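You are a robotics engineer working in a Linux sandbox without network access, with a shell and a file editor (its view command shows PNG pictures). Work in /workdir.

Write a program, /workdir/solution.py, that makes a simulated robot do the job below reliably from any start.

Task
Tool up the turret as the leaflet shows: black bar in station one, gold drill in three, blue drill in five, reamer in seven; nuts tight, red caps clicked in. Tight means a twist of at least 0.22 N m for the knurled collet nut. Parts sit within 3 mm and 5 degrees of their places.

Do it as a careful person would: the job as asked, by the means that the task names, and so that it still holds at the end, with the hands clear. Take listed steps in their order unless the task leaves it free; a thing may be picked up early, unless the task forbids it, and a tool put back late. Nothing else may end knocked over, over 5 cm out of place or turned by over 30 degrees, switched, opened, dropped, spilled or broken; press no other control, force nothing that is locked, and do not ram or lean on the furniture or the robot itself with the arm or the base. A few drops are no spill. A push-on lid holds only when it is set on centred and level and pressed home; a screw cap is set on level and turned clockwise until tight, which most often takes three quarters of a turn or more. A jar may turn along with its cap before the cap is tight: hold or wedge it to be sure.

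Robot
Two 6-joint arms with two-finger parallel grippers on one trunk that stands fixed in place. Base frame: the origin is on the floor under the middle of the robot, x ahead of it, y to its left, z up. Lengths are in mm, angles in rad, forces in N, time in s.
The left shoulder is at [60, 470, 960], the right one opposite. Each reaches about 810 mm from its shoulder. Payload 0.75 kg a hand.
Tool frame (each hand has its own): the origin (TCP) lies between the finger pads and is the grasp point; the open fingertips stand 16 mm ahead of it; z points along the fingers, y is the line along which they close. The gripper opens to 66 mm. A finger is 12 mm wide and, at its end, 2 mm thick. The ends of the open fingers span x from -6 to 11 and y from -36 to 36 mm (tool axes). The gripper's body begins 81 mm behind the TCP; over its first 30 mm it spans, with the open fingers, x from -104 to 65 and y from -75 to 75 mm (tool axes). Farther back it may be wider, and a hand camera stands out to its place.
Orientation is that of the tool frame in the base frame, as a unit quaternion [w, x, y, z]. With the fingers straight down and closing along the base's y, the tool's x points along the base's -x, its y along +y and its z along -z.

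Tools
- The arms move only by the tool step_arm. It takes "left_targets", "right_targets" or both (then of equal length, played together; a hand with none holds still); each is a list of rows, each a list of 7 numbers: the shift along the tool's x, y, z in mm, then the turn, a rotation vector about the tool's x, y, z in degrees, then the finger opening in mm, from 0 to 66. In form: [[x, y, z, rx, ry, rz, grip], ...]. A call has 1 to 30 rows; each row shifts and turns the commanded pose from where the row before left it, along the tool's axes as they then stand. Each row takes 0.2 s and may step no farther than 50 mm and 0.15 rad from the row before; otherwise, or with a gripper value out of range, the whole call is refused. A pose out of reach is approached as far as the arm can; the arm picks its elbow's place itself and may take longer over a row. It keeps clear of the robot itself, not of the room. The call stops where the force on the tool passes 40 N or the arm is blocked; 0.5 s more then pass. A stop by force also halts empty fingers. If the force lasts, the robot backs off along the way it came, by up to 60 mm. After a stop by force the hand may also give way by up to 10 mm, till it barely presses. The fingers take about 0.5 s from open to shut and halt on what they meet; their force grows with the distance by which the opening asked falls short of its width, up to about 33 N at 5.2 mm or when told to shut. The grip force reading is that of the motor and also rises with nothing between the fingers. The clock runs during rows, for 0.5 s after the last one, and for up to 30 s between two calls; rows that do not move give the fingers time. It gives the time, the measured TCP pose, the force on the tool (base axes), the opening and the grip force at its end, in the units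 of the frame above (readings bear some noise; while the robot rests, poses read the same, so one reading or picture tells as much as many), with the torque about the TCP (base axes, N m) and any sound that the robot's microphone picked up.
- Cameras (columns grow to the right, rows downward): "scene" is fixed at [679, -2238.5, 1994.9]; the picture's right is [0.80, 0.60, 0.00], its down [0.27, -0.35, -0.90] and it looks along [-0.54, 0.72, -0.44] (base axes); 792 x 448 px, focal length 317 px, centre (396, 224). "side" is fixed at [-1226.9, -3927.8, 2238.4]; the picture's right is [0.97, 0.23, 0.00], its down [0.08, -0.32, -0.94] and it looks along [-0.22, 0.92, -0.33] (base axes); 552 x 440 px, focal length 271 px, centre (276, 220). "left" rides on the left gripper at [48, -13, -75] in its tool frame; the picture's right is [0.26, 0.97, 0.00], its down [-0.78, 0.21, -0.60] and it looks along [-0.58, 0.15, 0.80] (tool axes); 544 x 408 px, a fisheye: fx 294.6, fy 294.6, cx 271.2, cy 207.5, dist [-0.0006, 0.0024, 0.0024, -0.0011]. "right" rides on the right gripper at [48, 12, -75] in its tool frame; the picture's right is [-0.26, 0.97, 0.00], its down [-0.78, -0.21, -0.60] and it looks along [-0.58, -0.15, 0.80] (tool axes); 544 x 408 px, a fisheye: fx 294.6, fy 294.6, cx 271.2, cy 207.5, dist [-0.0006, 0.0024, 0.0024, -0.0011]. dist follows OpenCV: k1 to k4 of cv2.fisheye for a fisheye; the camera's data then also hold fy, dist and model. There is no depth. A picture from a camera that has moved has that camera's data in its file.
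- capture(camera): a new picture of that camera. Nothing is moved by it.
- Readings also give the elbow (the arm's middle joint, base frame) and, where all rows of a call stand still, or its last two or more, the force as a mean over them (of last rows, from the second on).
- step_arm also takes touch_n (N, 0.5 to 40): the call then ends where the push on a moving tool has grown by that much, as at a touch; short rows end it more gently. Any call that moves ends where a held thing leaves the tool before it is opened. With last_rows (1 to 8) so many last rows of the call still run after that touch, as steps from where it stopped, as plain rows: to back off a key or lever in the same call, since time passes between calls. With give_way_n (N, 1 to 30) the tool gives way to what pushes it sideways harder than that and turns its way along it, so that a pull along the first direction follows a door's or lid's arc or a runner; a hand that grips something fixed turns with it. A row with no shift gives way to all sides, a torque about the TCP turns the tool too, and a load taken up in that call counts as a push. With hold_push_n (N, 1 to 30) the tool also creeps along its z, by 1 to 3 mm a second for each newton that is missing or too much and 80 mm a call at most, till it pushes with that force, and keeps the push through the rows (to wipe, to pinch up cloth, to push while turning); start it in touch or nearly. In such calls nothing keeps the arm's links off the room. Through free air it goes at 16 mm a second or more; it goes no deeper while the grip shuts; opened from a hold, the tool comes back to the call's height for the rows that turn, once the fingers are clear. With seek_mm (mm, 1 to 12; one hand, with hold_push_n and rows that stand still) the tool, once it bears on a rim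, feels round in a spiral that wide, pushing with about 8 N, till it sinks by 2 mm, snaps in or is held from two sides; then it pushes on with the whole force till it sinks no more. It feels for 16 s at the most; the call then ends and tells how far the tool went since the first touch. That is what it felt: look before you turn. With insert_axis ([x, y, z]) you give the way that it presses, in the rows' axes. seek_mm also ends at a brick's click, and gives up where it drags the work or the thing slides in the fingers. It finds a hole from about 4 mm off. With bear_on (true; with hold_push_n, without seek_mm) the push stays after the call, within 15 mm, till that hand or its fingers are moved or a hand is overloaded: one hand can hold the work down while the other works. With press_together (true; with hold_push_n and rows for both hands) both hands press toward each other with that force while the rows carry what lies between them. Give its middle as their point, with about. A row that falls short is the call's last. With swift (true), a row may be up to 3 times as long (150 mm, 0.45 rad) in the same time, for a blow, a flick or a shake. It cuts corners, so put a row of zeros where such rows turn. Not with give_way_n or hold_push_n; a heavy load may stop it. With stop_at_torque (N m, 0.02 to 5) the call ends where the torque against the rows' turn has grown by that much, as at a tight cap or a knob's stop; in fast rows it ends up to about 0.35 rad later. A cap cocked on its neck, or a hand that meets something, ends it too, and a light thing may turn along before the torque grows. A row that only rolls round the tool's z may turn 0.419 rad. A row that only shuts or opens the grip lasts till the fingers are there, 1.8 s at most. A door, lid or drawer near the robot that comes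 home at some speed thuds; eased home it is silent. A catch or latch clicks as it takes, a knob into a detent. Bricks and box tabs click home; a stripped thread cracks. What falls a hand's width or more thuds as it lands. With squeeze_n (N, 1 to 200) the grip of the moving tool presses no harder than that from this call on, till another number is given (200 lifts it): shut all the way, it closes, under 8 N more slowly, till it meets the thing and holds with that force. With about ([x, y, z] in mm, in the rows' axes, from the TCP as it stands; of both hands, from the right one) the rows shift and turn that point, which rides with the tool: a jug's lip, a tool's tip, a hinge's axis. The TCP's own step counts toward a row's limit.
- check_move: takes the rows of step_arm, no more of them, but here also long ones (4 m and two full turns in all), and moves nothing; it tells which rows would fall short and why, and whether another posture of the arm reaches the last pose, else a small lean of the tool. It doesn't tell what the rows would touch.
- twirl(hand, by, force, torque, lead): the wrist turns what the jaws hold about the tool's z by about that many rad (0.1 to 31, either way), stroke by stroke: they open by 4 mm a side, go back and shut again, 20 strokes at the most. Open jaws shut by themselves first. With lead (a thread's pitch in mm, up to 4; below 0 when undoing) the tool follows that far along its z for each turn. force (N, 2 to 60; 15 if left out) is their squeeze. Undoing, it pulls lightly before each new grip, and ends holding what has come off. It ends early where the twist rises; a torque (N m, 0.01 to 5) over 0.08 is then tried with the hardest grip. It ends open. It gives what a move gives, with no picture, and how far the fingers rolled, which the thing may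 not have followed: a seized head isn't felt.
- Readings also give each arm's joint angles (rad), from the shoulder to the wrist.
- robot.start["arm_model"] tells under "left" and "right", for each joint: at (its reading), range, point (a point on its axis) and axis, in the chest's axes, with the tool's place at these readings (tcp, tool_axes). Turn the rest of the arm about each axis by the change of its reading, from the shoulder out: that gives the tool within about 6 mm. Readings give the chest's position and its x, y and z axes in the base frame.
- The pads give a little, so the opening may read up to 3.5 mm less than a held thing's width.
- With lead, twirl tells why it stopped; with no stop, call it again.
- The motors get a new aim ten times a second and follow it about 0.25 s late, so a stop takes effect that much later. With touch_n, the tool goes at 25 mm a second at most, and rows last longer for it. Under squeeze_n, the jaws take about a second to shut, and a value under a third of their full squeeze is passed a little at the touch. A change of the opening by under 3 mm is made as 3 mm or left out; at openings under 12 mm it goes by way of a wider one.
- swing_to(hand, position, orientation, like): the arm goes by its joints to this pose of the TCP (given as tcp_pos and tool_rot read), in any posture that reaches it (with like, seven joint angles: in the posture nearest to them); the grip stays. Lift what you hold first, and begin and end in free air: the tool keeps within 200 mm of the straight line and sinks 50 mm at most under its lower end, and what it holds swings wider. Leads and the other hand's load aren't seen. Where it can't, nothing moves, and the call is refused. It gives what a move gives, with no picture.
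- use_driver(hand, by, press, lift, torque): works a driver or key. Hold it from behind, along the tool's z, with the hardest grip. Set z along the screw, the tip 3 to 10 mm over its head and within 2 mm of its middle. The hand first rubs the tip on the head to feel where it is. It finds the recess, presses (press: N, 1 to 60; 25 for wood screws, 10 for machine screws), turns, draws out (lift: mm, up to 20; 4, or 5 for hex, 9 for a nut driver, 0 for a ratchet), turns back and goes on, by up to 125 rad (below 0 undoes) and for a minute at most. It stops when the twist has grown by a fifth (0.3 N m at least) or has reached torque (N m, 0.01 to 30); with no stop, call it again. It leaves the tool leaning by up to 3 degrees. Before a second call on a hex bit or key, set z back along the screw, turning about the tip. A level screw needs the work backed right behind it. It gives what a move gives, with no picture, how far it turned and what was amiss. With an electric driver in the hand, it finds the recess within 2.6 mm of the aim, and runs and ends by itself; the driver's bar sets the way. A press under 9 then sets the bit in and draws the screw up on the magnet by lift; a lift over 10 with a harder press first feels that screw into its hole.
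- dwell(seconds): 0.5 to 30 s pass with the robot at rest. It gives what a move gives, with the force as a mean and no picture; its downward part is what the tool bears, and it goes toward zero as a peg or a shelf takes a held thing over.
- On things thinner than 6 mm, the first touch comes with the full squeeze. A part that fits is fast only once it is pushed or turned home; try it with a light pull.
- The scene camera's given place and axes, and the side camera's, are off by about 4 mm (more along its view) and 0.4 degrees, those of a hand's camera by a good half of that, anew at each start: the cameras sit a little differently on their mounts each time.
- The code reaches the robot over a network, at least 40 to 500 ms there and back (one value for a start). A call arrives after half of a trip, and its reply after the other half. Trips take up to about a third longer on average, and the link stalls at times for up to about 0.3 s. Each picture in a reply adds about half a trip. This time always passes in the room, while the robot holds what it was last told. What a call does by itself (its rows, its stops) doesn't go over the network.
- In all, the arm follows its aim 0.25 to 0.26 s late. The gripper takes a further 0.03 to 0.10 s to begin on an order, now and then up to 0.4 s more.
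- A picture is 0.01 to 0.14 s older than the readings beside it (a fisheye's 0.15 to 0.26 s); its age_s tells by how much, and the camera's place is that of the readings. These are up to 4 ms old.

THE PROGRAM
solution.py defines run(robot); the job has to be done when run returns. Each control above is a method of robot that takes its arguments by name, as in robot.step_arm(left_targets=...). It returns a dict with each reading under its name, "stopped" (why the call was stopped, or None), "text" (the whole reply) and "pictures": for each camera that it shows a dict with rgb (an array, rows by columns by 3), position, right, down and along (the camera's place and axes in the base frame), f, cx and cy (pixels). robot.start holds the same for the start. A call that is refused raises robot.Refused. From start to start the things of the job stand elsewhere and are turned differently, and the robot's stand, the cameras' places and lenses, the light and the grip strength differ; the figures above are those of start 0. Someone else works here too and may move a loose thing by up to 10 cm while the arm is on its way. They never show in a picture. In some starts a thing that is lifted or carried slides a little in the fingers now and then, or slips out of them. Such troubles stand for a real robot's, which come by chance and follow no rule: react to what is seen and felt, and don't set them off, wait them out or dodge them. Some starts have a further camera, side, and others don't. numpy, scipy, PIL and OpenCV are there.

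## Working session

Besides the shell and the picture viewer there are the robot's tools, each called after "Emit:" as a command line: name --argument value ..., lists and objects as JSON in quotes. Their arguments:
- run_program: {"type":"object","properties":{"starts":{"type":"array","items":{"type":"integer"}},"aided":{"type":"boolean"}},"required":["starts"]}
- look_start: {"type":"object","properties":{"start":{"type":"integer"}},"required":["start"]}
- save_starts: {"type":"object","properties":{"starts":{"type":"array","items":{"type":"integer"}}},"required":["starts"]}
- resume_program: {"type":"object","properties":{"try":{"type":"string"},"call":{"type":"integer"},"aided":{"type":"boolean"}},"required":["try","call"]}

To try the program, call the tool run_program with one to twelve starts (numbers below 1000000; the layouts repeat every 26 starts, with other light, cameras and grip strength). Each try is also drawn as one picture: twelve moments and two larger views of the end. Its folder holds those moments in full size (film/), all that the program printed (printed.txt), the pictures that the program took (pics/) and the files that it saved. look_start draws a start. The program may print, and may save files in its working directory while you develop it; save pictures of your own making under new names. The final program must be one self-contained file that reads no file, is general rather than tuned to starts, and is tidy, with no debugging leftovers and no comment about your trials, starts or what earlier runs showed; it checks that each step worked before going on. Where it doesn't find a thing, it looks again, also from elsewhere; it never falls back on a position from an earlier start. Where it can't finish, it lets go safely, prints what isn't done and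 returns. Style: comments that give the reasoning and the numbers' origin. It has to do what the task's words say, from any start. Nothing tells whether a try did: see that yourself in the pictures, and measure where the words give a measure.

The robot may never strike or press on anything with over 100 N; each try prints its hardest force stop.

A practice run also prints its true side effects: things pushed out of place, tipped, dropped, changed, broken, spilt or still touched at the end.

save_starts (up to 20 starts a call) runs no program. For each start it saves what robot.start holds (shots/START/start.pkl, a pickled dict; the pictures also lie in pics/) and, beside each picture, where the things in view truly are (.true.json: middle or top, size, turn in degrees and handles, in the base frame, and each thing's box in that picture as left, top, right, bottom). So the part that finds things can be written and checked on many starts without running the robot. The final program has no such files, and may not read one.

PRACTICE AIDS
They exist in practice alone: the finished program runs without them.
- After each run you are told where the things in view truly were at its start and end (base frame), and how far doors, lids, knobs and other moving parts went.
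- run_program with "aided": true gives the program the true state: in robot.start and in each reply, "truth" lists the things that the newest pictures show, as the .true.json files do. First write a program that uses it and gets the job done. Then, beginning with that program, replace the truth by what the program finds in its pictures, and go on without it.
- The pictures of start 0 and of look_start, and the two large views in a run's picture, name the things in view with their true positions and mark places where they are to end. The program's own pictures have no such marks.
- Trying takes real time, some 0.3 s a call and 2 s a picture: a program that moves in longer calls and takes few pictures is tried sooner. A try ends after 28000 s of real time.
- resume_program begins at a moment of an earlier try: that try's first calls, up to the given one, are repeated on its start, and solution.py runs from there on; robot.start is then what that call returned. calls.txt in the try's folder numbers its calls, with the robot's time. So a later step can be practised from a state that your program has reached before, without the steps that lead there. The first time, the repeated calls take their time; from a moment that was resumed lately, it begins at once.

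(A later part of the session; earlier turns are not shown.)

```bash
cd /workdir; cat src/k_job.py
```

```text
# ------------------------------------------------------------------------------------ the job
class Step:
    """One part's place in the turret: how deep its foot goes into the station, or into an earlier part."""

    def __init__(self, kind, number, depth, into=None, over=None):
        self.kind, self.number, self.depth, self.into, self.over = kind, number, depth, into, over
        self.part = None
        self.done = self.clicked = False
        self.failures = 0

    def __str__(self):
        return f"the {self.kind.name} of station {self.number}"

    @property
    def ready(self):
        return all(step.done for step in (self.into, self.over) if step)

    def mouth(self, bench):
        if self.into is None:
            return Mouth(bench(station(self.number)))
        below = self.into.part
        return Mouth((below.pose if below else self.into.pose(bench))(UP * self.into.kind.length), below)

    def pose(self, bench):
        return Pose(self.mouth(bench).point - UP * self.depth)

    def is_home(self, bench, pose):
        """Whether a part with this pose is down in its seat; a nut may also be anywhere on its thread."""
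        height = pose.p[2] - self.pose(bench).p[2]
        return -2.2 - THREAD_LENGTH * (self.kind is NUT) < height < 2.2

    def accept(self, part):
        self.part, part.step = part, self

    def site(self, bench, solids):
        mouth = self.mouth(bench)
        if self.over:
            # The nut is narrowest at its top, which meets the tool's end when the foot is this far past it.
            mouth = Mouth(self.over.part.pose(UP * (self.over.kind.length - 20)), self.over.part, guides=False)
        return Site(self.kind, self.pose(bench), solids, mouth)


def leaflet_steps():
    """The steps in the leaflet's order. The depths are those of the parts' shanks and bores."""
    caps = [Step(CAP, number, 14.5) for number in (2, 4, 6, 8)]
    holders = [Step(COLLET_HOLDER, number, SHANK) for number in (7, 3)]
    collets = [Step(COLLET, holder.number, 25.0, holder) for holder in holders]
    tools = [Step(kind, collet.number, 38.0, collet) for kind, collet in zip((REAMER, GOLD_DRILL), collets)]
    nuts = [Step(NUT, holder.number, 3.0, holder, tool) for holder, tool in zip(holders, tools)]
    borers = [Step(BORING_HOLDER, number, SHANK) for number in (5, 1)]
    sleeves = [Step(SLEEVE, borer.number, 29.0, borer) for borer in borers]
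    bars = [Step(kind, sleeve.number, 39.0, sleeve) for kind, sleeve in zip((BLUE_DRILL, BLACK_BAR), sleeves)]
    return caps + holders + collets + tools + nuts + borers + sleeves + bars


MOST_FAILURES = 7
AWKWARD = 7.0  # a cost above this means a stretched arm or little room


class Job:
    def __init__(self, robot):
        self.rig = Rig(robot)
        self.scout = Scout(self.rig)
        self.steps = leaflet_steps()
        self.carry = None
        self.lost = 0  # parts that a thorough search has not brought to light
        self.stocktakings = 0

    @property
    def loose(self):
        return [part for part in self.scout.parts if not part.step]

    def slots(self, kind):
        """Holes for a part to stand in, as mouth and depth. A tool has its rack, and collets and sleeves that are empty."""
        bench, depth = self.scout.bench, RACKS["tool rack"][1] - TOOL_SLOTS[0][2]
        if kind not in TOOLS:
            return [(Mouth(bench(station(number))), SHANK) for number in (1, 3, 5, 7)]
        return [(Mouth(bench(slot + UP * depth)), depth) for slot in TOOL_SLOTS] + [
            (step.mouth(bench), step.depth) for step in self.steps if step.kind in TOOLS and step.ready and not step.part]

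    def source(self, part, more=()):
        return Site(part.kind, part.pose, self.scout.solids([part]) + list(more))

    def fit_at(self, step, views, highest):
        """The best fit of the step's part on its axis, from its seat up to that much higher."""
        pose, solids = step.pose(self.scout.bench), self.scout.solids([step.part, self.carry and self.carry.part])
        doubt = np.diag(spread([0.8, 0.8, 2.0], 1.0) ** 2)
        fits = [Fit(step.kind, pose.shifted(UP * up), doubt, views, solids)
                for up in np.arange(-THREAD_LENGTH * (step.kind is NUT), highest, 3.0)]
        return max(fits, key=lambda fit: fit.merit + 0.08 * step.is_home(self.scout.bench, fit.pose))

    def review(self, step, views):
        """Brings what is known about a step's place up to date."""
        scout, part = self.scout, step.part
        if not step.ready:
            gone = True
        elif part:
            near = views_of(part.middle, views, scout.solids([part]))
            fit = near and scout.refit(part, near, SEATED)
            # Something unknown may hide it in some of the views, so a single good one is enough.
            gone = fit and fit.count > 80 and fit.merit < 0.2 and all(
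                scout.refit(part, [view], SEATED).merit < SURE for view in near)
        else:
            gone, near = False, views_of(step.mouth(scout.bench).point + 10 * UP, views, scout.solids())
            fit = near and step.kind in scout.missing() and self.fit_at(step, near, step.depth + 6)
            if fit and fit.merit > SURE:
                scout.parts.append(Part(step.kind, fit.pose))
                if step.is_home(scout.bench, fit.pose) and (step.clicked or step.kind is not CAP):
                    step.accept(scout.parts[-1])
        if part and gone:
            scout.parts.remove(part)
            step.part, step.done = None, False

    def take_stock(self):
        """Finds all the parts anew; while some are missing, it looks again from elsewhere."""
        scout, views, self.carry = self.scout, [], None
        self.stocktakings += 1
        for distance, swing in ((320, 0.25 * (self.stocktakings % 3 - 1)), (270, 0.5), (250, -0.5)):
            views += scout.survey(distance, swing)
            scout.find_leaflet(views)
            scout.parts = [part for part in scout.parts if part.step]
            for step in self.steps:
                self.review(step, views)
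            scout.find_loose(views, [Pose(mouth.point - UP * depth) for mouth, depth in self.slots(REAMER)])
            if len(scout.missing()) <= self.lost:
                break
        self.lost = len(scout.missing())

    def best_way(self, parts, site_for):
        """The cheapest way for one of the parts to its site: cost, first carry, part and site; or None."""
        best = None
        for part in parts:
            site = site_for(part)
            way = first_leg(self.rig, self.source(part), site, self.slots(part.kind), best[0] if best else math.inf)
            best = (*way, part, site) if way else best
        return best

    def move(self, part, leg):
        self.carry = Carry(self.scout, part, leg.hold)
        self.carry.take(leg.source, leg.taking)
        self.carry.put(leg.target, leg.target.options[leg.hold.key])

    def set_aside(self, part, neighbour=None):
        """Moves a part to where it can still be taken when the turret is complete, and the neighbour too."""
        bench, best = self.scout.bench, None
        source = self.source(part)
        built = [rod for step in self.steps if step.kind is not part.kind for rod in step.kind.rods(step.pose(bench))]
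        for site in standing_rests(part.kind, bench, source.solids + built * part.kind.stands, self.slots(part.kind)):
            later = taking_cost(self.rig, site)
            if neighbour and later < AWKWARD:
                solids = self.scout.solids([part, neighbour]) + part.solids(site.pose)
                later = max(later, taking_cost(self.rig, Site(neighbour.kind, neighbour.pose, solids)) / 2)
            way = later < AWKWARD and norm(site.pose.p - part.pose.p) > 20 and first_leg(
                self.rig, source, site, [], best[0] - later if best else math.inf)
            best = (way[0] + later, way[1]) if way else best
        if best:
            self.move(part, best[1])
        return bool(best)

    def drag(self, part, cost, limit):
        """Drags a part over the table to where taking it costs less, with a tool dipped into its bore.

        The limit is on the cost of reaching it with the tool. Returns whether the part was dragged.
        """
        scout = self.scout
        if not part.kind.bore or part.pose.R[2, 2] < 0.99 or abs(part.pose.p[2] - scout.bench.p[2]) > 1:
            return False
        dipped = Pose(part.pose(UP * (part.kind.length - DIP)))
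        for _ in range(3):
            way = self.best_way([stick for stick in self.loose if stick.kind in TOOLS],
                                lambda stick: Site(stick.kind, dipped, scout.solids([stick]), limit=limit))
            if way is None:
                break
            _, leg, stick, site = way
            if leg.target is not site:
                self.move(stick, leg)
                continue
            end = best_drag(self.rig, leg, Site(part.kind, part.pose, scout.solids([part, stick])), cost - LEG_COST)
            if end is None:
                break
            self.carry = Carry(scout, stick, leg.hold)
            self.carry.take(leg.source, leg.taking)
            self.carry.bring_over(site, site.options[leg.hold.key])
            self.carry.drag(part, end)
            self.carry.put_away(self.slots(stick.kind))
            return True
        return False

    def draw_near(self):
        """Parts behind the turret can only be got at while it is still low, so they are seen to early."""
        for part in self.loose:
            cost = taking_cost(self.rig, Site(part.kind, part.pose, self.scout.solids(self.loose)))
            if cost > 2 * AWKWARD:
                self.drag(part, cost, AWKWARD + 1)

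    def candidates(self, step):
        """The loose parts that a step can use. One that is already part of the way in is the one to go on with."""
        parts, place = [part for part in self.loose if part.kind is step.kind], step.pose(self.scout.bench).p
        return [part for part in parts if norm((part.middle - place)[:2]) < 8] or parts

    def make_way(self, step):
        """Moves aside the parts that lie on the step's place, or that it would put out of reach."""
        pose = step.pose(self.scout.bench)
        balls, rods = placed(step.kind.balls, pose), step.kind.rods(pose)
        for part in self.loose:
            if self.candidates(step) == [part]:
                continue
            if min(clearance(balls + [0, 0, up, 0], part.solids()) for up in (0, 20, 40)) < 4:
                if not self.set_aside(part):
                    raise Trouble(f"a {part.kind.name} is in the way")
            elif norm((part.middle - pose.p)[:2]) < 230 and part.kind.stands:
                after = taking_cost(self.rig, self.source(part, rods))
                if after > AWKWARD and after > taking_cost(self.rig, self.source(part)) + 0.5:
                    self.set_aside(part)

    def uncover(self, part):
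        """Makes a part easier to take, by moving a neighbour or dragging it off; returns whether it could."""
        cost = taking_cost(self.rig, self.source(part))
        for other in sorted(self.loose, key=lambda other: norm(other.middle - part.middle))[1:6]:
            freed = taking_cost(self.rig, Site(part.kind, part.pose, self.scout.solids([part, other])))
            if other.kind.stands and freed + LEG_COST < cost and self.set_aside(other, part):
                return True
        return cost > 2 * AWKWARD and self.drag(part, cost, math.inf)

    def fetch(self, step):
        """Brings the handiest part of its kind to the step's place."""
        scout = self.scout
        for _ in range(5):
            best = self.best_way(self.candidates(step), lambda part: step.site(scout.bench, scout.solids([part])))
            if (best is None or best[0] > 2 * LEG_COST) and any(map(self.uncover, self.candidates(step))):
                continue
            if best is None:
                raise Trouble("there is no way to fetch it")
            _, leg, part, target = best
            try:
                self.move(part, leg)
            finally:
                if self.carry.site is target:
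                    step.clicked = self.carry.clicked
            if leg.target is target:
                return part
        raise Trouble("it is still on its way")

    def screw_on(self, step):
        scout, seat = self.scout, step.pose(self.scout.bench).shifted(-UP * THREAD_LENGTH)
        fit = self.fit_at(step, run_down(scout, step.part, seat), 13)
        step.part.pose = fit.pose
        if fit.merit < PRESENT or fit.pose.p[2] > seat.p[2] + 2.5:
            raise Trouble("it has not come down its thread")
        tighten(scout, step.part, seat)

    def do(self, step):
        scout = self.scout
        if step.part is None:
            # The right hand can pass a tool to the left one only once there is a collet to stand it in.
            if step.failures < 2 and (step is self.steps[0] or step.kind in TOOLS):
                self.draw_near()
            self.make_way(step)
            part = self.fetch(step)
            fit = self.fit_at(step, [scout.look(self.carry.hand)], 13)
            part.pose = fit.pose
            if fit.merit < PRESENT or not step.is_home(scout.bench, fit.pose):
                raise Trouble("it is not seen in its seat")
            if step.kind is CAP and not step.clicked:
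                raise Trouble("it has not clicked in")
            step.accept(part)
        if step.kind is NUT:
            self.screw_on(step)
        step.done = True

    def free_hand(self, hand):
        """Puts down what the hand holds, or lets go of what it grips."""
        rig, arm = self.rig, self.rig.arms[hand]
        for _ in range(3):
            if arm.load and self.carry.holds:
                try:
                    self.carry.put_away(self.slots(self.carry.kind))
                except Trouble as trouble:
                    rig.note_setback()
                    print(f"Putting down the {self.carry.kind.name}: {trouble}.")
        if arm.load and self.carry.holds:
            self.carry.lower(self.scout.bench.p[2])
        if arm.load or arm.grip == 0:
            let_go(rig, hand, arm.opening + 14)

    def withdraw(self):
        """Gets both hands empty and out of the way; returns whether that worked."""
        for attempt in range(4):
            try:
                for hand in HANDS:
                    self.free_hand(hand)
                for hand in HANDS[::(-1) ** attempt]:
                    if attempt > 1:
                        self.rig.glide(hand, backed_off(self.rig.tool(hand), 15).shifted(15 * UP), rest=1)
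                    self.scout.park(hand)
                return True
            except Trouble as trouble:
                print(f"Withdrawing: {trouble}.")
        return False

    def work(self):
        """Does the steps in their order. After any trouble the whole bench is looked over again."""
        known, checked, mishaps = False, False, 0
        while mishaps < 6:
            step = None
            try:
                if not self.scout.calibrated:
                    self.scout.find_bench()
                if not known:
                    self.take_stock()
                    known = True
                # A step that keeps failing waits for the others; they may clear the way for it.
                step = min((step for step in self.steps if step.ready and not step.done and step.failures < MOST_FAILURES),
                           key=lambda step: step.failures // 4, default=None)
                if step:
                    checked = False
                    self.do(step)
                elif checked:
                    return
                else:
                    views, checked, self.carry = self.scout.round_turret(), True, None
                    for other in self.steps:
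                        self.review(other, views)
                    known = len(self.scout.missing()) <= self.lost
            except Trouble as trouble:
                print(f"At {step}: {trouble}." if step else f"Looking round: {trouble}.")
                if step:
                    step.failures += 1
                else:
                    mishaps += 1
                known = False
                self.rig.note_setback()
                mishaps += not self.withdraw()


def run(robot):
    job = Job(robot)
    job.work()
    job.withdraw()
    left = [str(step) for step in job.steps if not step.done]
    print("Not done: " + "; ".join(left) + "." if left else "The turret is tooled up.")
```

```bash
cd /workdir; cat src/i_plan.py src/h_eyes.py
```

```text
# ---------------------------------------------------------------------------- choosing a grasp
BACK_OFF = 42.0  # from this far back along the fingers the hand has the part in view and is clear
LEG_COST = 7.0  # what setting a part down on the way and taking it anew counts against a plan


class Hold:
    """A way to hold a part: the hand, its lean against the part's axis and the height gripped.

    pad is the point of the tool that is put on the axis, 6 mm short of the fingertips as a rule.
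    cost is what speaks against the hold wherever it is used.
    """

    def __init__(self, hand, lean, height, depth=10.0, cost=0.0):
        self.hand, self.lean, self.height, self.cost = hand, lean, height, cost
        self.pad = np.array([3.5, 0.0, depth])
        self.key = (hand, round(lean, 3), round(height, 1), round(depth, 1))

    @staticmethod
    def of(hand, grasp):
        """The hold that a part has with this pose in the tool."""
        axis = grasp.R[:, 2]
        height = (np.array([3.5, 0.0, 10.0]) - grasp.p) @ axis
        hold = Hold(hand, math.atan2(-axis[0], -axis[2]), height)
        hold.pad = grasp(UP * height)
        return hold

    def suits(self, kind):
        """Whether the pads lie on the part, and the rest of the hand is clear of it."""
        origin = Pose(np.zeros(3))
        # Beyond the part's end, only pads that point down its side get hold of it.
        if self.height > kind.length - 1.5 and abs(self.lean) > (55 if self.height > kind.length else 95) * DEG:
            return False
        own = placed(hand_balls(self.hand, grip_width(kind, self.height) + 2), self.tool(origin, 0.0))
        return clearance(own, kind.rods(origin)) > -1.5

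    def tool(self, pose, spin):
        """The tool's pose on a part, coming at it from the side that spin gives."""
        R = aimed(spin, self.lean)
        return pose @ Pose(UP * self.height - R @ self.pad, R)


class Mouth:
    """A narrow place on a part's way down: where its foot is then, and the part, if any, that forms it."""

    def __init__(self, point, part=None, guides=True):
        self.point, self.part = point, part
        self.guides = guides  # whether it leads the part on to its seat


def lift_to_clear(kind, pose, solids):
    """How far the part has to go up to be well clear of all round it; the arm sags by up to 10 mm."""
    balls = placed(kind.balls, pose)
    return 12.0 + next((up for up in range(10, 130, 5) if clearance(balls + [0, 0, up, 0], solids, 9.0) >= 9.0), 130)


class Site:
    """A place where a part rests or is to rest, and the mouth, if any, that it has to pass to get there."""

    def __init__(self, kind, pose, solids, mouth=None, limit=math.inf):
        # A turned part looks the same from all sides. With its x axis in the upright plane, the
        # spins 0 and pi are those at which the fingers close level.
        self.pose = Pose(pose.p, along(pose.R[:, 2]))
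        self.kind, self.solids, self.mouth = kind, solids, mouth
        self.limit = limit  # the most that a hold and the way to come at the site with it may cost
        self.options = {}

    @cached_property
    def lift(self):
        return lift_to_clear(self.kind, self.pose, self.solids)

    def nearby(self, reach):
        return [solid for solid in self.solids if norm(solid.centre - self.pose.p) < solid.reach + reach]


def backed_off(tool, distance=BACK_OFF):
    return tool.shifted(-distance * tool.R[:, 2])


def grip_width(kind, height):
    """The widest that the part is under pads at that height."""
    return 2 * max(kind.radius_at(z) for z in np.clip(height + np.array([-3, 0, 3]), 0, kind.length))


def jaw_rooms(kind, height):
    """Openings for coming at a part: with 8 mm to spare on each side, or less where it is crowded."""
    return [min(OPEN, grip_width(kind, height) + spare) for spare in (16, 8, 5)]


def strain(q):
    """What speaks against a posture: a straight elbow or wrist, and joints near their ends."""
    return (max(0.0, 0.9 - q[2]) * 8 + max(0.0, 0.75 - q[2]) * 22 + max(0.0, 0.6 - q[4]) * 10 + 0.8 * abs(q[3])
            + max(0.0, 0.25 - joint_room(q)) * 10)


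def ill_repute(rig, hold, site):
    """What speaks against a hold where one much like it has gone wrong."""
    return 5.0 * sum(norm(place - site.pose.p) < 8 and other.hand == hold.hand and abs(other.height - hold.height) < 3
                     and abs(other.lean - hold.lean) < 15 * DEG for place, other in rig.setbacks)


class Approach:
    """How a hand comes at a site: from which side, and with the jaws how far open."""

    def __init__(self, cost, spin, opening):
        self.cost, self.spin, self.opening = cost, spin, opening


def postures_for(rig, hand, poses):
    """The postures for poses that follow each other, or None if the arm cannot take them all."""
    postures = []
    for pose in poses:
        q = rig.calibration.joints(hand, pose)
        if not usable(hand, q) or (postures and np.abs(q - postures[0]).max() > 0.9):
            return None
        postures.append(q)
    return postures


def best_approach(rig, hold, site):
    """The best way to come at a site with this hold, or None."""
    if hold.key in site.options:
        return site.options[hold.key]
    hand, reachable = hold.hand, []
    outward = unit(site.pose.p - SHOULDER[hand])
    for spin in np.arange(0, 360, 10 if abs(site.pose.R[2, 2]) > 0.8 else 5) * DEG:
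        tool = hold.tool(site.pose, spin)
        if tool.R[2, 2] > 0.05 or abs(tool.R[2, 1]) > 0.55 or tool.R[:, 2] @ outward < -0.55:
            continue
        poses = [tool, tool.shifted(UP * site.lift), backed_off(tool)]
        postures = postures_for(rig, hand, poses)
        if postures:
            reachable.append((max(strain(q) for q in postures) + 4 * abs(tool.R[2, 1]), spin, poses, postures))
    best, limit, solids = None, site.limit - hold.cost, site.nearby(330)
    for effort, spin, (tool, lifted, back), postures in sorted(reachable, key=lambda option: option[0]):
        for rank, opening in enumerate(jaw_rooms(site.kind, hold.height)):
            cost, own = effort + 4 * rank + ill_repute(rig, hold, site), hand_balls(hand, opening)
            if cost >= limit or clearance(placed(own, tool), solids, 1.0) < 0.5:
                continue
            # The fingertips end just over what the part stands on; the room to the sides is what counts.
            swept = [tool.shifted(6 * UP), backed_off(tool, BACK_OFF / 2), back, tool.shifted(UP * site.lift / 2), lifted]
            arm = link_balls(links(hand, postures[0])[1])
            gap = clearance(np.vstack([placed(own, pose) for pose in swept] + [arm]), solids, 7.0)
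            cost += 2.5 * (7.0 - gap)
            if gap > 1.0 and cost < limit:
                best, limit = Approach(cost, spin, opening), cost
    site.options[hold.key] = best
    return best


class Leg:
    """One carry: a hold that suits both the site it starts from and the one it ends at."""

    def __init__(self, cost, hold, source, target, taking):
        self.cost, self.hold, self.source, self.target, self.taking = cost, hold, source, target, taking


@lru_cache(maxsize=None)
def holds_of(kind):
    """All holds, best first.

    At a lean of about 30 degrees the camera sees both the part's foot and the hole under it. The
    grip by the very tips is for thin things that lie flat.
    """
    holds = [Hold(hand, lean * DEG, height, depth, abs(lean - 30) * 3 * DEG + 4 * (lean < 10) + 2 * rank + 5 * (depth > 10))
             for lean in range(-150, 151, 10) for rank, height in enumerate(kind.grips) for hand in HANDS
             for depth in ((10.0, 13.2) if kind in TOOLS and not rank else (10.0,))]
    return sorted((hold for hold in holds if hold.suits(kind)), key=lambda hold: hold.cost)


def best_leg(rig, source, target, limit=math.inf):
    """The best single carry between two sites that costs less than the limit, or None."""
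    best = None
    for hold in holds_of(source.kind):
        if hold.cost >= limit:
            break
        # The site that has been asked about more often has the answer at hand.
        first, second = sorted((source, target), key=lambda site: -len(site.options))
        one = best_approach(rig, hold, first)
        two = one and hold.cost + one.cost < limit and best_approach(rig, hold, second)
        if two and hold.cost + one.cost + two.cost < limit:
            limit = hold.cost + one.cost + two.cost
            best = Leg(limit, hold, source, target, source.options[hold.key])
    return best


def free_places(bench, solids, room, lying):
    """Level places with that much room round them, well apart, those nearest to both arms first."""
    points = bench(ground_grid(np.arange(-180, 200, 10.0), np.arange(-540, 541, 10.0))).reshape(-1, 3)
    level = level_under(points, bench)
    points[:, 2] += level
    ring = np.array([flat(a) for a in np.arange(8) * math.pi / 4])
    good = (level_under(points[:, None] + 24 * ring, bench) == level[:, None]).all(1) & (level < (1 if lying else 50))
    for _, _, holes, radius in RACKS.values():
        for hole in holes:
            good &= np.linalg.norm((points - bench([*hole, 0]))[:, :2], axis=1) > radius + 22
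    for solid in solids:
        for height in (12.0, 45.0):
            under = isinstance(solid, Prism) and solid.name in ("table", *RACKS)
            good &= (solid.distance(points + UP * height) > room) | (under and solid.high <= level)
    points, places = points[good], []
    while len(points):
        farthest = np.max([np.linalg.norm(points - shoulder, axis=1) for shoulder in SHOULDER.values()], 0)
        places.append(points[farthest.argmin()])
        points = points[np.linalg.norm(points - places[-1], axis=1) > 75]
    return places


def standing_rests(kind, bench, solids, slots):
    """Sites where the part can be stood on the way; a slender one needs a slot (mouth and depth) for that."""
    if not kind.stands:
        sites = [Site(kind, Pose(mouth.point - UP * depth), solids, mouth) for mouth, depth in slots]
        return [site for site in sites if clearance(np.array([[*(site.mouth.point + 12 * UP), 1]]), solids) > 1]
    return [Site(kind, Pose(place), solids) for place in free_places(bench, solids, kind.radius + 20, False)[:10]]


def lying_rests(kind, bench, solids):
    return [Site(kind, kind.resting(kind.lying_axis(a * DEG), place), solids)
            for place in free_places(bench, solids, kind.length / 2 + 22, True)[:9] for a in range(0, 360, 30)]


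def taking_cost(rig, site):
    """What speaks against the best way to take a part from the site."""
    least = math.inf
    for hold in holds_of(site.kind):
        approach = hold.cost < least and best_approach(rig, hold, site)
        least = min(least, hold.cost + approach.cost) if approach else least
    return least


def first_leg(rig, source, target, slots, limit=math.inf):
    """The cost of the best way from source to target, and its first carry; or None.

    Where no one hold suits both sites, the part is set down on the way: upright to change hands,
    lying to be turned round or over.
    """
    kind, bench = source.kind, rig.calibration.bench
    leg = best_leg(rig, source, target, limit)
    best = leg and (leg.cost, leg)

    def bound():
        return best[0] if best else limit

    if bound() < LEG_COST + 2 or taking_cost(rig, source) > bound():
        return best
    standing = standing_rests(kind, bench, source.solids, slots)
    onward = {site: best_leg(rig, site, target, bound() - LEG_COST) for site in standing}
    for site in standing:
        leg = onward[site] and best_leg(rig, source, site, bound() - LEG_COST - onward[site].cost)
        if leg:
            best = leg.cost + LEG_COST + onward[site].cost, leg
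    if bound() < 25 or angle_between(source.pose.R[:, 2], UP) < 30 * DEG:
        return best
    standing = sorted((site for site in standing if onward[site]), key=lambda site: onward[site].cost)[:3]
    for site in lying_rests(kind, bench, source.solids):
        leg = best_leg(rig, source, site, bound() - LEG_COST - 2)
        for end, rest in [(target, 0.0)] + [(via, LEG_COST + onward[via].cost) for via in standing] if leg else []:
            second = best_leg(rig, site, end, bound() - LEG_COST - leg.cost - rest)
            if second:
                best = leg.cost + LEG_COST + second.cost + rest, leg
    return best


DIP = 18.0  # how deep a tool goes into the bore of a part that it drags


def best_drag(rig, leg, source, limit):
    """The best place that a straight drag can bring the part to; None if taking it there costs more than the limit.

    The leg brings the tool from its slot into the part; afterwards the tool will be back there.
    """
    kind, pose, hand, best = source.kind, source.pose, leg.hold.hand, None
    later = source.solids + leg.source.kind.rods(leg.source.pose)
    tool = leg.hold.tool(leg.target.pose, leg.target.options[leg.hold.key].spin)
    balls = np.vstack([placed(hand_balls(hand, 12), tool), placed(kind.balls, pose.shifted(8 * UP))])
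    room = clearance(balls, source.solids, 7.0) - 1
    for towards in np.arange(24) * 15 * DEG:
        for way in range(10, 161, 10):
            shift = way * flat(towards)
            if (way / 100 > limit or clearance(balls + [*shift, 0], source.solids, room) < room
                    or not usable(hand, rig.calibration.joints(hand, tool.shifted(shift)))):
                break
            cost = math.inf if way % 30 else way / 100 + taking_cost(rig, Site(kind, pose.shifted(shift), later))
            if cost < limit:
                limit, best = cost, pose.p + shift
    return best


# ------------------------------------------------------------------------------------ looking
TABLE_HEIGHT = 740.0  # only to begin the search with; the pictures then give the true one
STANDING = np.diag(spread([2.5, 2.5, 0.3], 0.1) ** 2)
SEATED = np.diag(spread([0.8, 0.8, 0.4], 1.0) ** 2)
PRESENT = 0.33  # the least merit of a part that is looked for in one place only
PARKED = np.array([0.0, -0.55, 2.0, 0.0, 1.6, 0.0])


class Scout:
    """Takes pictures, and keeps the calibration and the list of parts up to date."""

    def __init__(self, rig):
        self.rig, self.calibration = rig, rig.calibration
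        self.parts = []
        self.leaflet = Pose([190.0, 0, 0])  # until it is found: the hands keep high till then
        self.wood = {hand: None for hand in HANDS}
        self.calibrated = False
        self.looked_into = []  # the places from which a part has seemed to be gone

    @property
    def bench(self):
        return self.calibration.bench

    def solids(self, without=()):
        if not self.calibration.sightings:
            return []
        return room_solids(self.bench, self.leaflet) + [
            rod for part in self.parts if part.pose and part not in without for rod in part.solids()]

    def travel(self, hand, goal, rest=0, without=()):
        self.rig.travel(hand, goal, self.solids(without), rest)

    def park(self, hand):
        if np.abs(self.rig.arms[hand].q - PARKED).max() > 0.1:
            self.travel(hand, PARKED)

    def fit_mount(self, view):
        """Finds from the fingers how the camera sits on the hand."""
        mount, edges = MOUNTS[view.hand], finger_edges(view.opening)
        view.mask_fingers(mount)
        doubt = np.diag(spread([2, 2, 3], 0.25) ** 2)
        fits = [fit_camera(view, mount, doubt, edges, (10, 6, 3, 2), mount.shifted(shift), masked=False)
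                for shift in (np.zeros(3), *(2.5 * np.eye(3)), *(-2.5 * np.eye(3)))]
        mount, (information, _), agrees, _ = max(fits, key=lambda fit: fit[2])
        if agrees > 0.6:
            self.calibration.add_mount(view.hand, mount, information)

    def camera_from_turret(self, view):
        """A first pose for a camera that may be some degrees off, from the ring of stations."""
        calibration = self.calibration
        known = bool(calibration.sightings)
        found = find_turret(view, TURRET_TOP + (self.bench.p[2] if known else TABLE_HEIGHT))
        if found is None:
            return None
        pixels, numbers, middle = found
        if not known:
            calibration.put_bench(middle - UP * TURRET_TOP)
        expected, doubt = calibration.predict(view.hand, view.q)
        points, prior, camera = self.bench(np.array([station(n) for n in numbers])), np.linalg.inv(doubt), expected
        for _ in range(8):
            seen = view.project(points, camera)
            J = np.stack([(view.project(points, camera.nudged(1e-4 * e)) - seen).ravel() / 1e-4 for e in np.eye(6)], 1)
            pull = J.T @ (pixels - seen).ravel() + prior @ camera.step_to(expected)
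            camera = camera.nudged(np.linalg.solve(J.T @ J + prior, pull))
        return camera

    def look(self, hand):
        """Takes a picture and works out where the camera truly was."""
        calibration, view = self.calibration, self.rig.picture(hand)
        count = sum(sighting[0] == hand for sighting in calibration.sightings)
        if count < 3:
            self.fit_mount(view)
        mount = calibration.mounts[hand]
        view.mask_fingers(mount)
        view.place(calibration.predict(hand, view.q)[0], mount)
        start = self.camera_from_turret(view) if count < 3 else view.camera
        if start is None:
            return view
        view.place(start, mount)
        expected, doubt = calibration.predict(hand, view.q)
        load = self.rig.arms[hand].load
        held = load.solids(view.tool @ load.grasp) if load else []
        view.blockers = [Balls("other arm", self.rig.balls(OTHER[hand]))]
        parts = [rod for part in self.parts if part.pose for rod in part.solids()]
        edges = visible_fixture_edges(view, self.bench, parts + held + view.blockers)
        if len(edges) >= 40:
            camera, evidence, agrees, _ = fit_camera(view, expected, doubt, edges,
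                                                     (8, 6, 4, 3, 2) if count < 6 else (5, 3, 2), start)
            if agrees > 0.45:
                calibration.add(hand, view.q, camera, *evidence)
                view.place(camera, mount)
                view.anchored = True
        view.backdrop = Backdrop(view, self.bench, room_solids(self.bench, self.leaflet) + held, self.wood[hand])
        self.wood[hand] = view.backdrop.wood
        return view

    def for_arm(self, view, pose):
        """A pose seen in a view, as the arm's readings would have it: what they are still off by drops out."""
        return self.calibration.tool(view.hand, view.q) @ view.tool.inv() @ pose

    def viewpoint(self, hand, target, distance, towards, lean):
        """The posture from which the target is seen clear of the fingers, if the arm has one."""
        mount, R = self.calibration.mounts[hand], aimed(towards, lean)
        sight = R @ mount.R @ unit([0.0, -0.27, 1.0])  # above the fingertips in the picture
        q = self.calibration.joints(hand, Pose(target - distance * sight - R @ mount.p, R))
        return q if usable(hand, q) else None

    def look_at(self, hand, target, distance, swing=0.0, leans=range(8, 70, 8)):
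        """A picture of the target with the first of the leans that the arm can manage; None if there is none."""
        towards, solids = heading(target - SHOULDER[hand]) + MIRROR[hand] * swing, self.solids()
        for lean in leans:
            q = self.viewpoint(hand, target, distance, towards, lean * DEG)
            if q is not None and strain(q) < 3 and clearance(self.rig.balls(hand, q), solids) > 25:
                self.travel(hand, q, rest=1)
                return self.look(hand)
        return None

    def find_bench(self):
        """Looks for the turret from high up, then calibrates each arm on it from all round."""
        for hand in HANDS:
            self.park(hand)
        for hand in HANDS:
            for x, y in ((480, 0), (480, -200), (400, 150), (620, -100)):
                guess = self.bench.p if self.calibration.sightings else np.array([x, MIRROR[hand] * y, TABLE_HEIGHT])
                view = self.look_at(hand, guess + UP * TURRET_TOP, 370, y / 1000, (12, 20, 28, 36))
                if view and view.anchored:
                    break
            else:
                raise Trouble("the turret was not found")
            for distance, swing, lean in ((330, -45, 15), (310, 40, 15), (300, 0, 45), (280, -70, 10), (280, 20, 0)):
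                for share in (1.0, 0.5):
                    if self.look_at(hand, self.bench(UP * TURRET_TOP), distance, share * swing * DEG, range(lean, 50, 8)):
                        break
            self.park(hand)
        self.calibrated = True

    def survey(self, distance, swing):
        """Pictures of the whole table top, each place in three or more."""
        views = []
        for hand in HANDS:
            self.park(OTHER[hand])
            for row, y in enumerate((460, 280, 100)):
                for x in (-130, 30, 190)[::(-1) ** row]:
                    target = self.bench([x, -MIRROR[hand] * y, 0])
                    views.append(self.look_at(hand, target, distance, swing))
        return [view for view in views if view]

    def round_turret(self):
        """Pictures of the turret from all the sides that the arms can see it from."""
        views = []
        for hand in HANDS:
            self.park(OTHER[hand])
            for swing in (-0.7, 0.0, 0.7):
                views.append(self.look_at(hand, self.bench(UP * 110), 290, swing, (40, 32, 24, 48, 16)))
        return [view for view in views if view]

    def find_leaflet(self, views):
        for view in views:
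            view.backdrop = Backdrop(view, self.bench, fixture_solids(self.bench), self.wood[view.hand])
        self.leaflet = leaflet_place(views, self.bench)

    def find_loose(self, views, slots):
        """Finds the parts that are missing from the list; slots are the poses that tools may stand in."""
        for view in views:
            view.backdrop = Backdrop(view, self.bench, self.solids(), self.wood[view.hand])
        for fit in find_tools([kind for kind in self.missing() if kind in TOOLS], slots, views, self.solids()):
            self.parts.append(Part(fit.kind, fit.pose))
        for fit in find_parts(self.missing(), views, self.bench, self.solids()):
            fit = Fit(fit.kind, *self.at_rest(fit.kind, fit.pose), fit.views, fit.solids, (3, 2))
            self.parts.append(Part(fit.kind, fit.pose))

    def missing(self):
        kinds = list(KIT)
        for part in self.parts:
            kinds.remove(part.kind)
        return kinds

    def at_rest(self, kind, pose):
        """The pose and doubt to begin a loose part's fit with: if it is close to a level surface, it rests on it."""
        axis, middle, doubt = pose.R[:, 2], pose(UP * kind.length / 2), np.diag(spread([2, 2, 1], 3) ** 2)
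        on_end = abs(axis[2]) > math.cos(7 * DEG)
        seat = min((self.bench(station(number)) - UP * SHANK for number in (1, 3, 5, 7)), key=lambda seat: norm(seat - pose.p))
        if on_end and kind.sections[0][1] == SHANK and norm(seat - pose.p) < 5:
            return Pose(seat), np.diag(spread(0.4, 0.1) ** 2)
        low = middle - UP * kind.length / 2 if on_end else kind.lowest(pose)
        gap = low[2] - self.bench.p[2] - float(level_under(low[None], self.bench)[0])
        if abs(gap) > (2.5 if on_end else 6):
            return pose, doubt
        if on_end:
            return kind.resting(UP * np.sign(axis[2]), low - UP * gap), STANDING
        rise = np.r_[UP, cross(low - middle, UP)]  # of the lowest point, for each shift and turn
        return pose.shifted(-UP * gap), np.linalg.inv(np.linalg.inv(doubt) + np.outer(rise, rise) / 0.3 ** 2)

    def refit(self, part, views, doubt):
        """Fits a part where it is believed to be."""
        return Fit(part.kind, part.pose, doubt, views, self.solids([part]), (7, 4, 3, 2))

    def confirm(self, part, views):
        """Makes sure that a loose part is where it was, and sharpens its pose."""
        fit = Fit(part.kind, *self.at_rest(part.kind, part.pose), views, self.solids([part]), (7, 4, 3, 2))
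        if fit.merit < PRESENT:
            raise Trouble(f"the {part.kind.name} is not where it was")
        part.pose = fit.pose

    def check_unmoved(self, view):
        """Someone else may have moved a part: where it stood, the view then shows the bare bench."""
        for part in self.parts:
            if part.step or not part.pose or any(norm(part.middle - spot) < 10 for spot in self.looked_into):
                continue
            core = part.pose(part.kind.core)
            bare = sample(view.backdrop.evidence, view.project(core) / 2, cv2.INTER_NEAREST) < 0
            if bare.mean() > 0.7 and (bare & ~hidden(self.solids([part]), view.camera.p, core)).mean() > 0.7:
                # Steel on a steel rack looks bare too, but there its colour is still right.
                fit = self.refit(part, [view], STANDING)
                if fit.agrees < PRESENT and fit.coloured < 0.3:
                    self.looked_into.append(part.middle)
                    raise Trouble(f"a {part.kind.name} has been moved")
```

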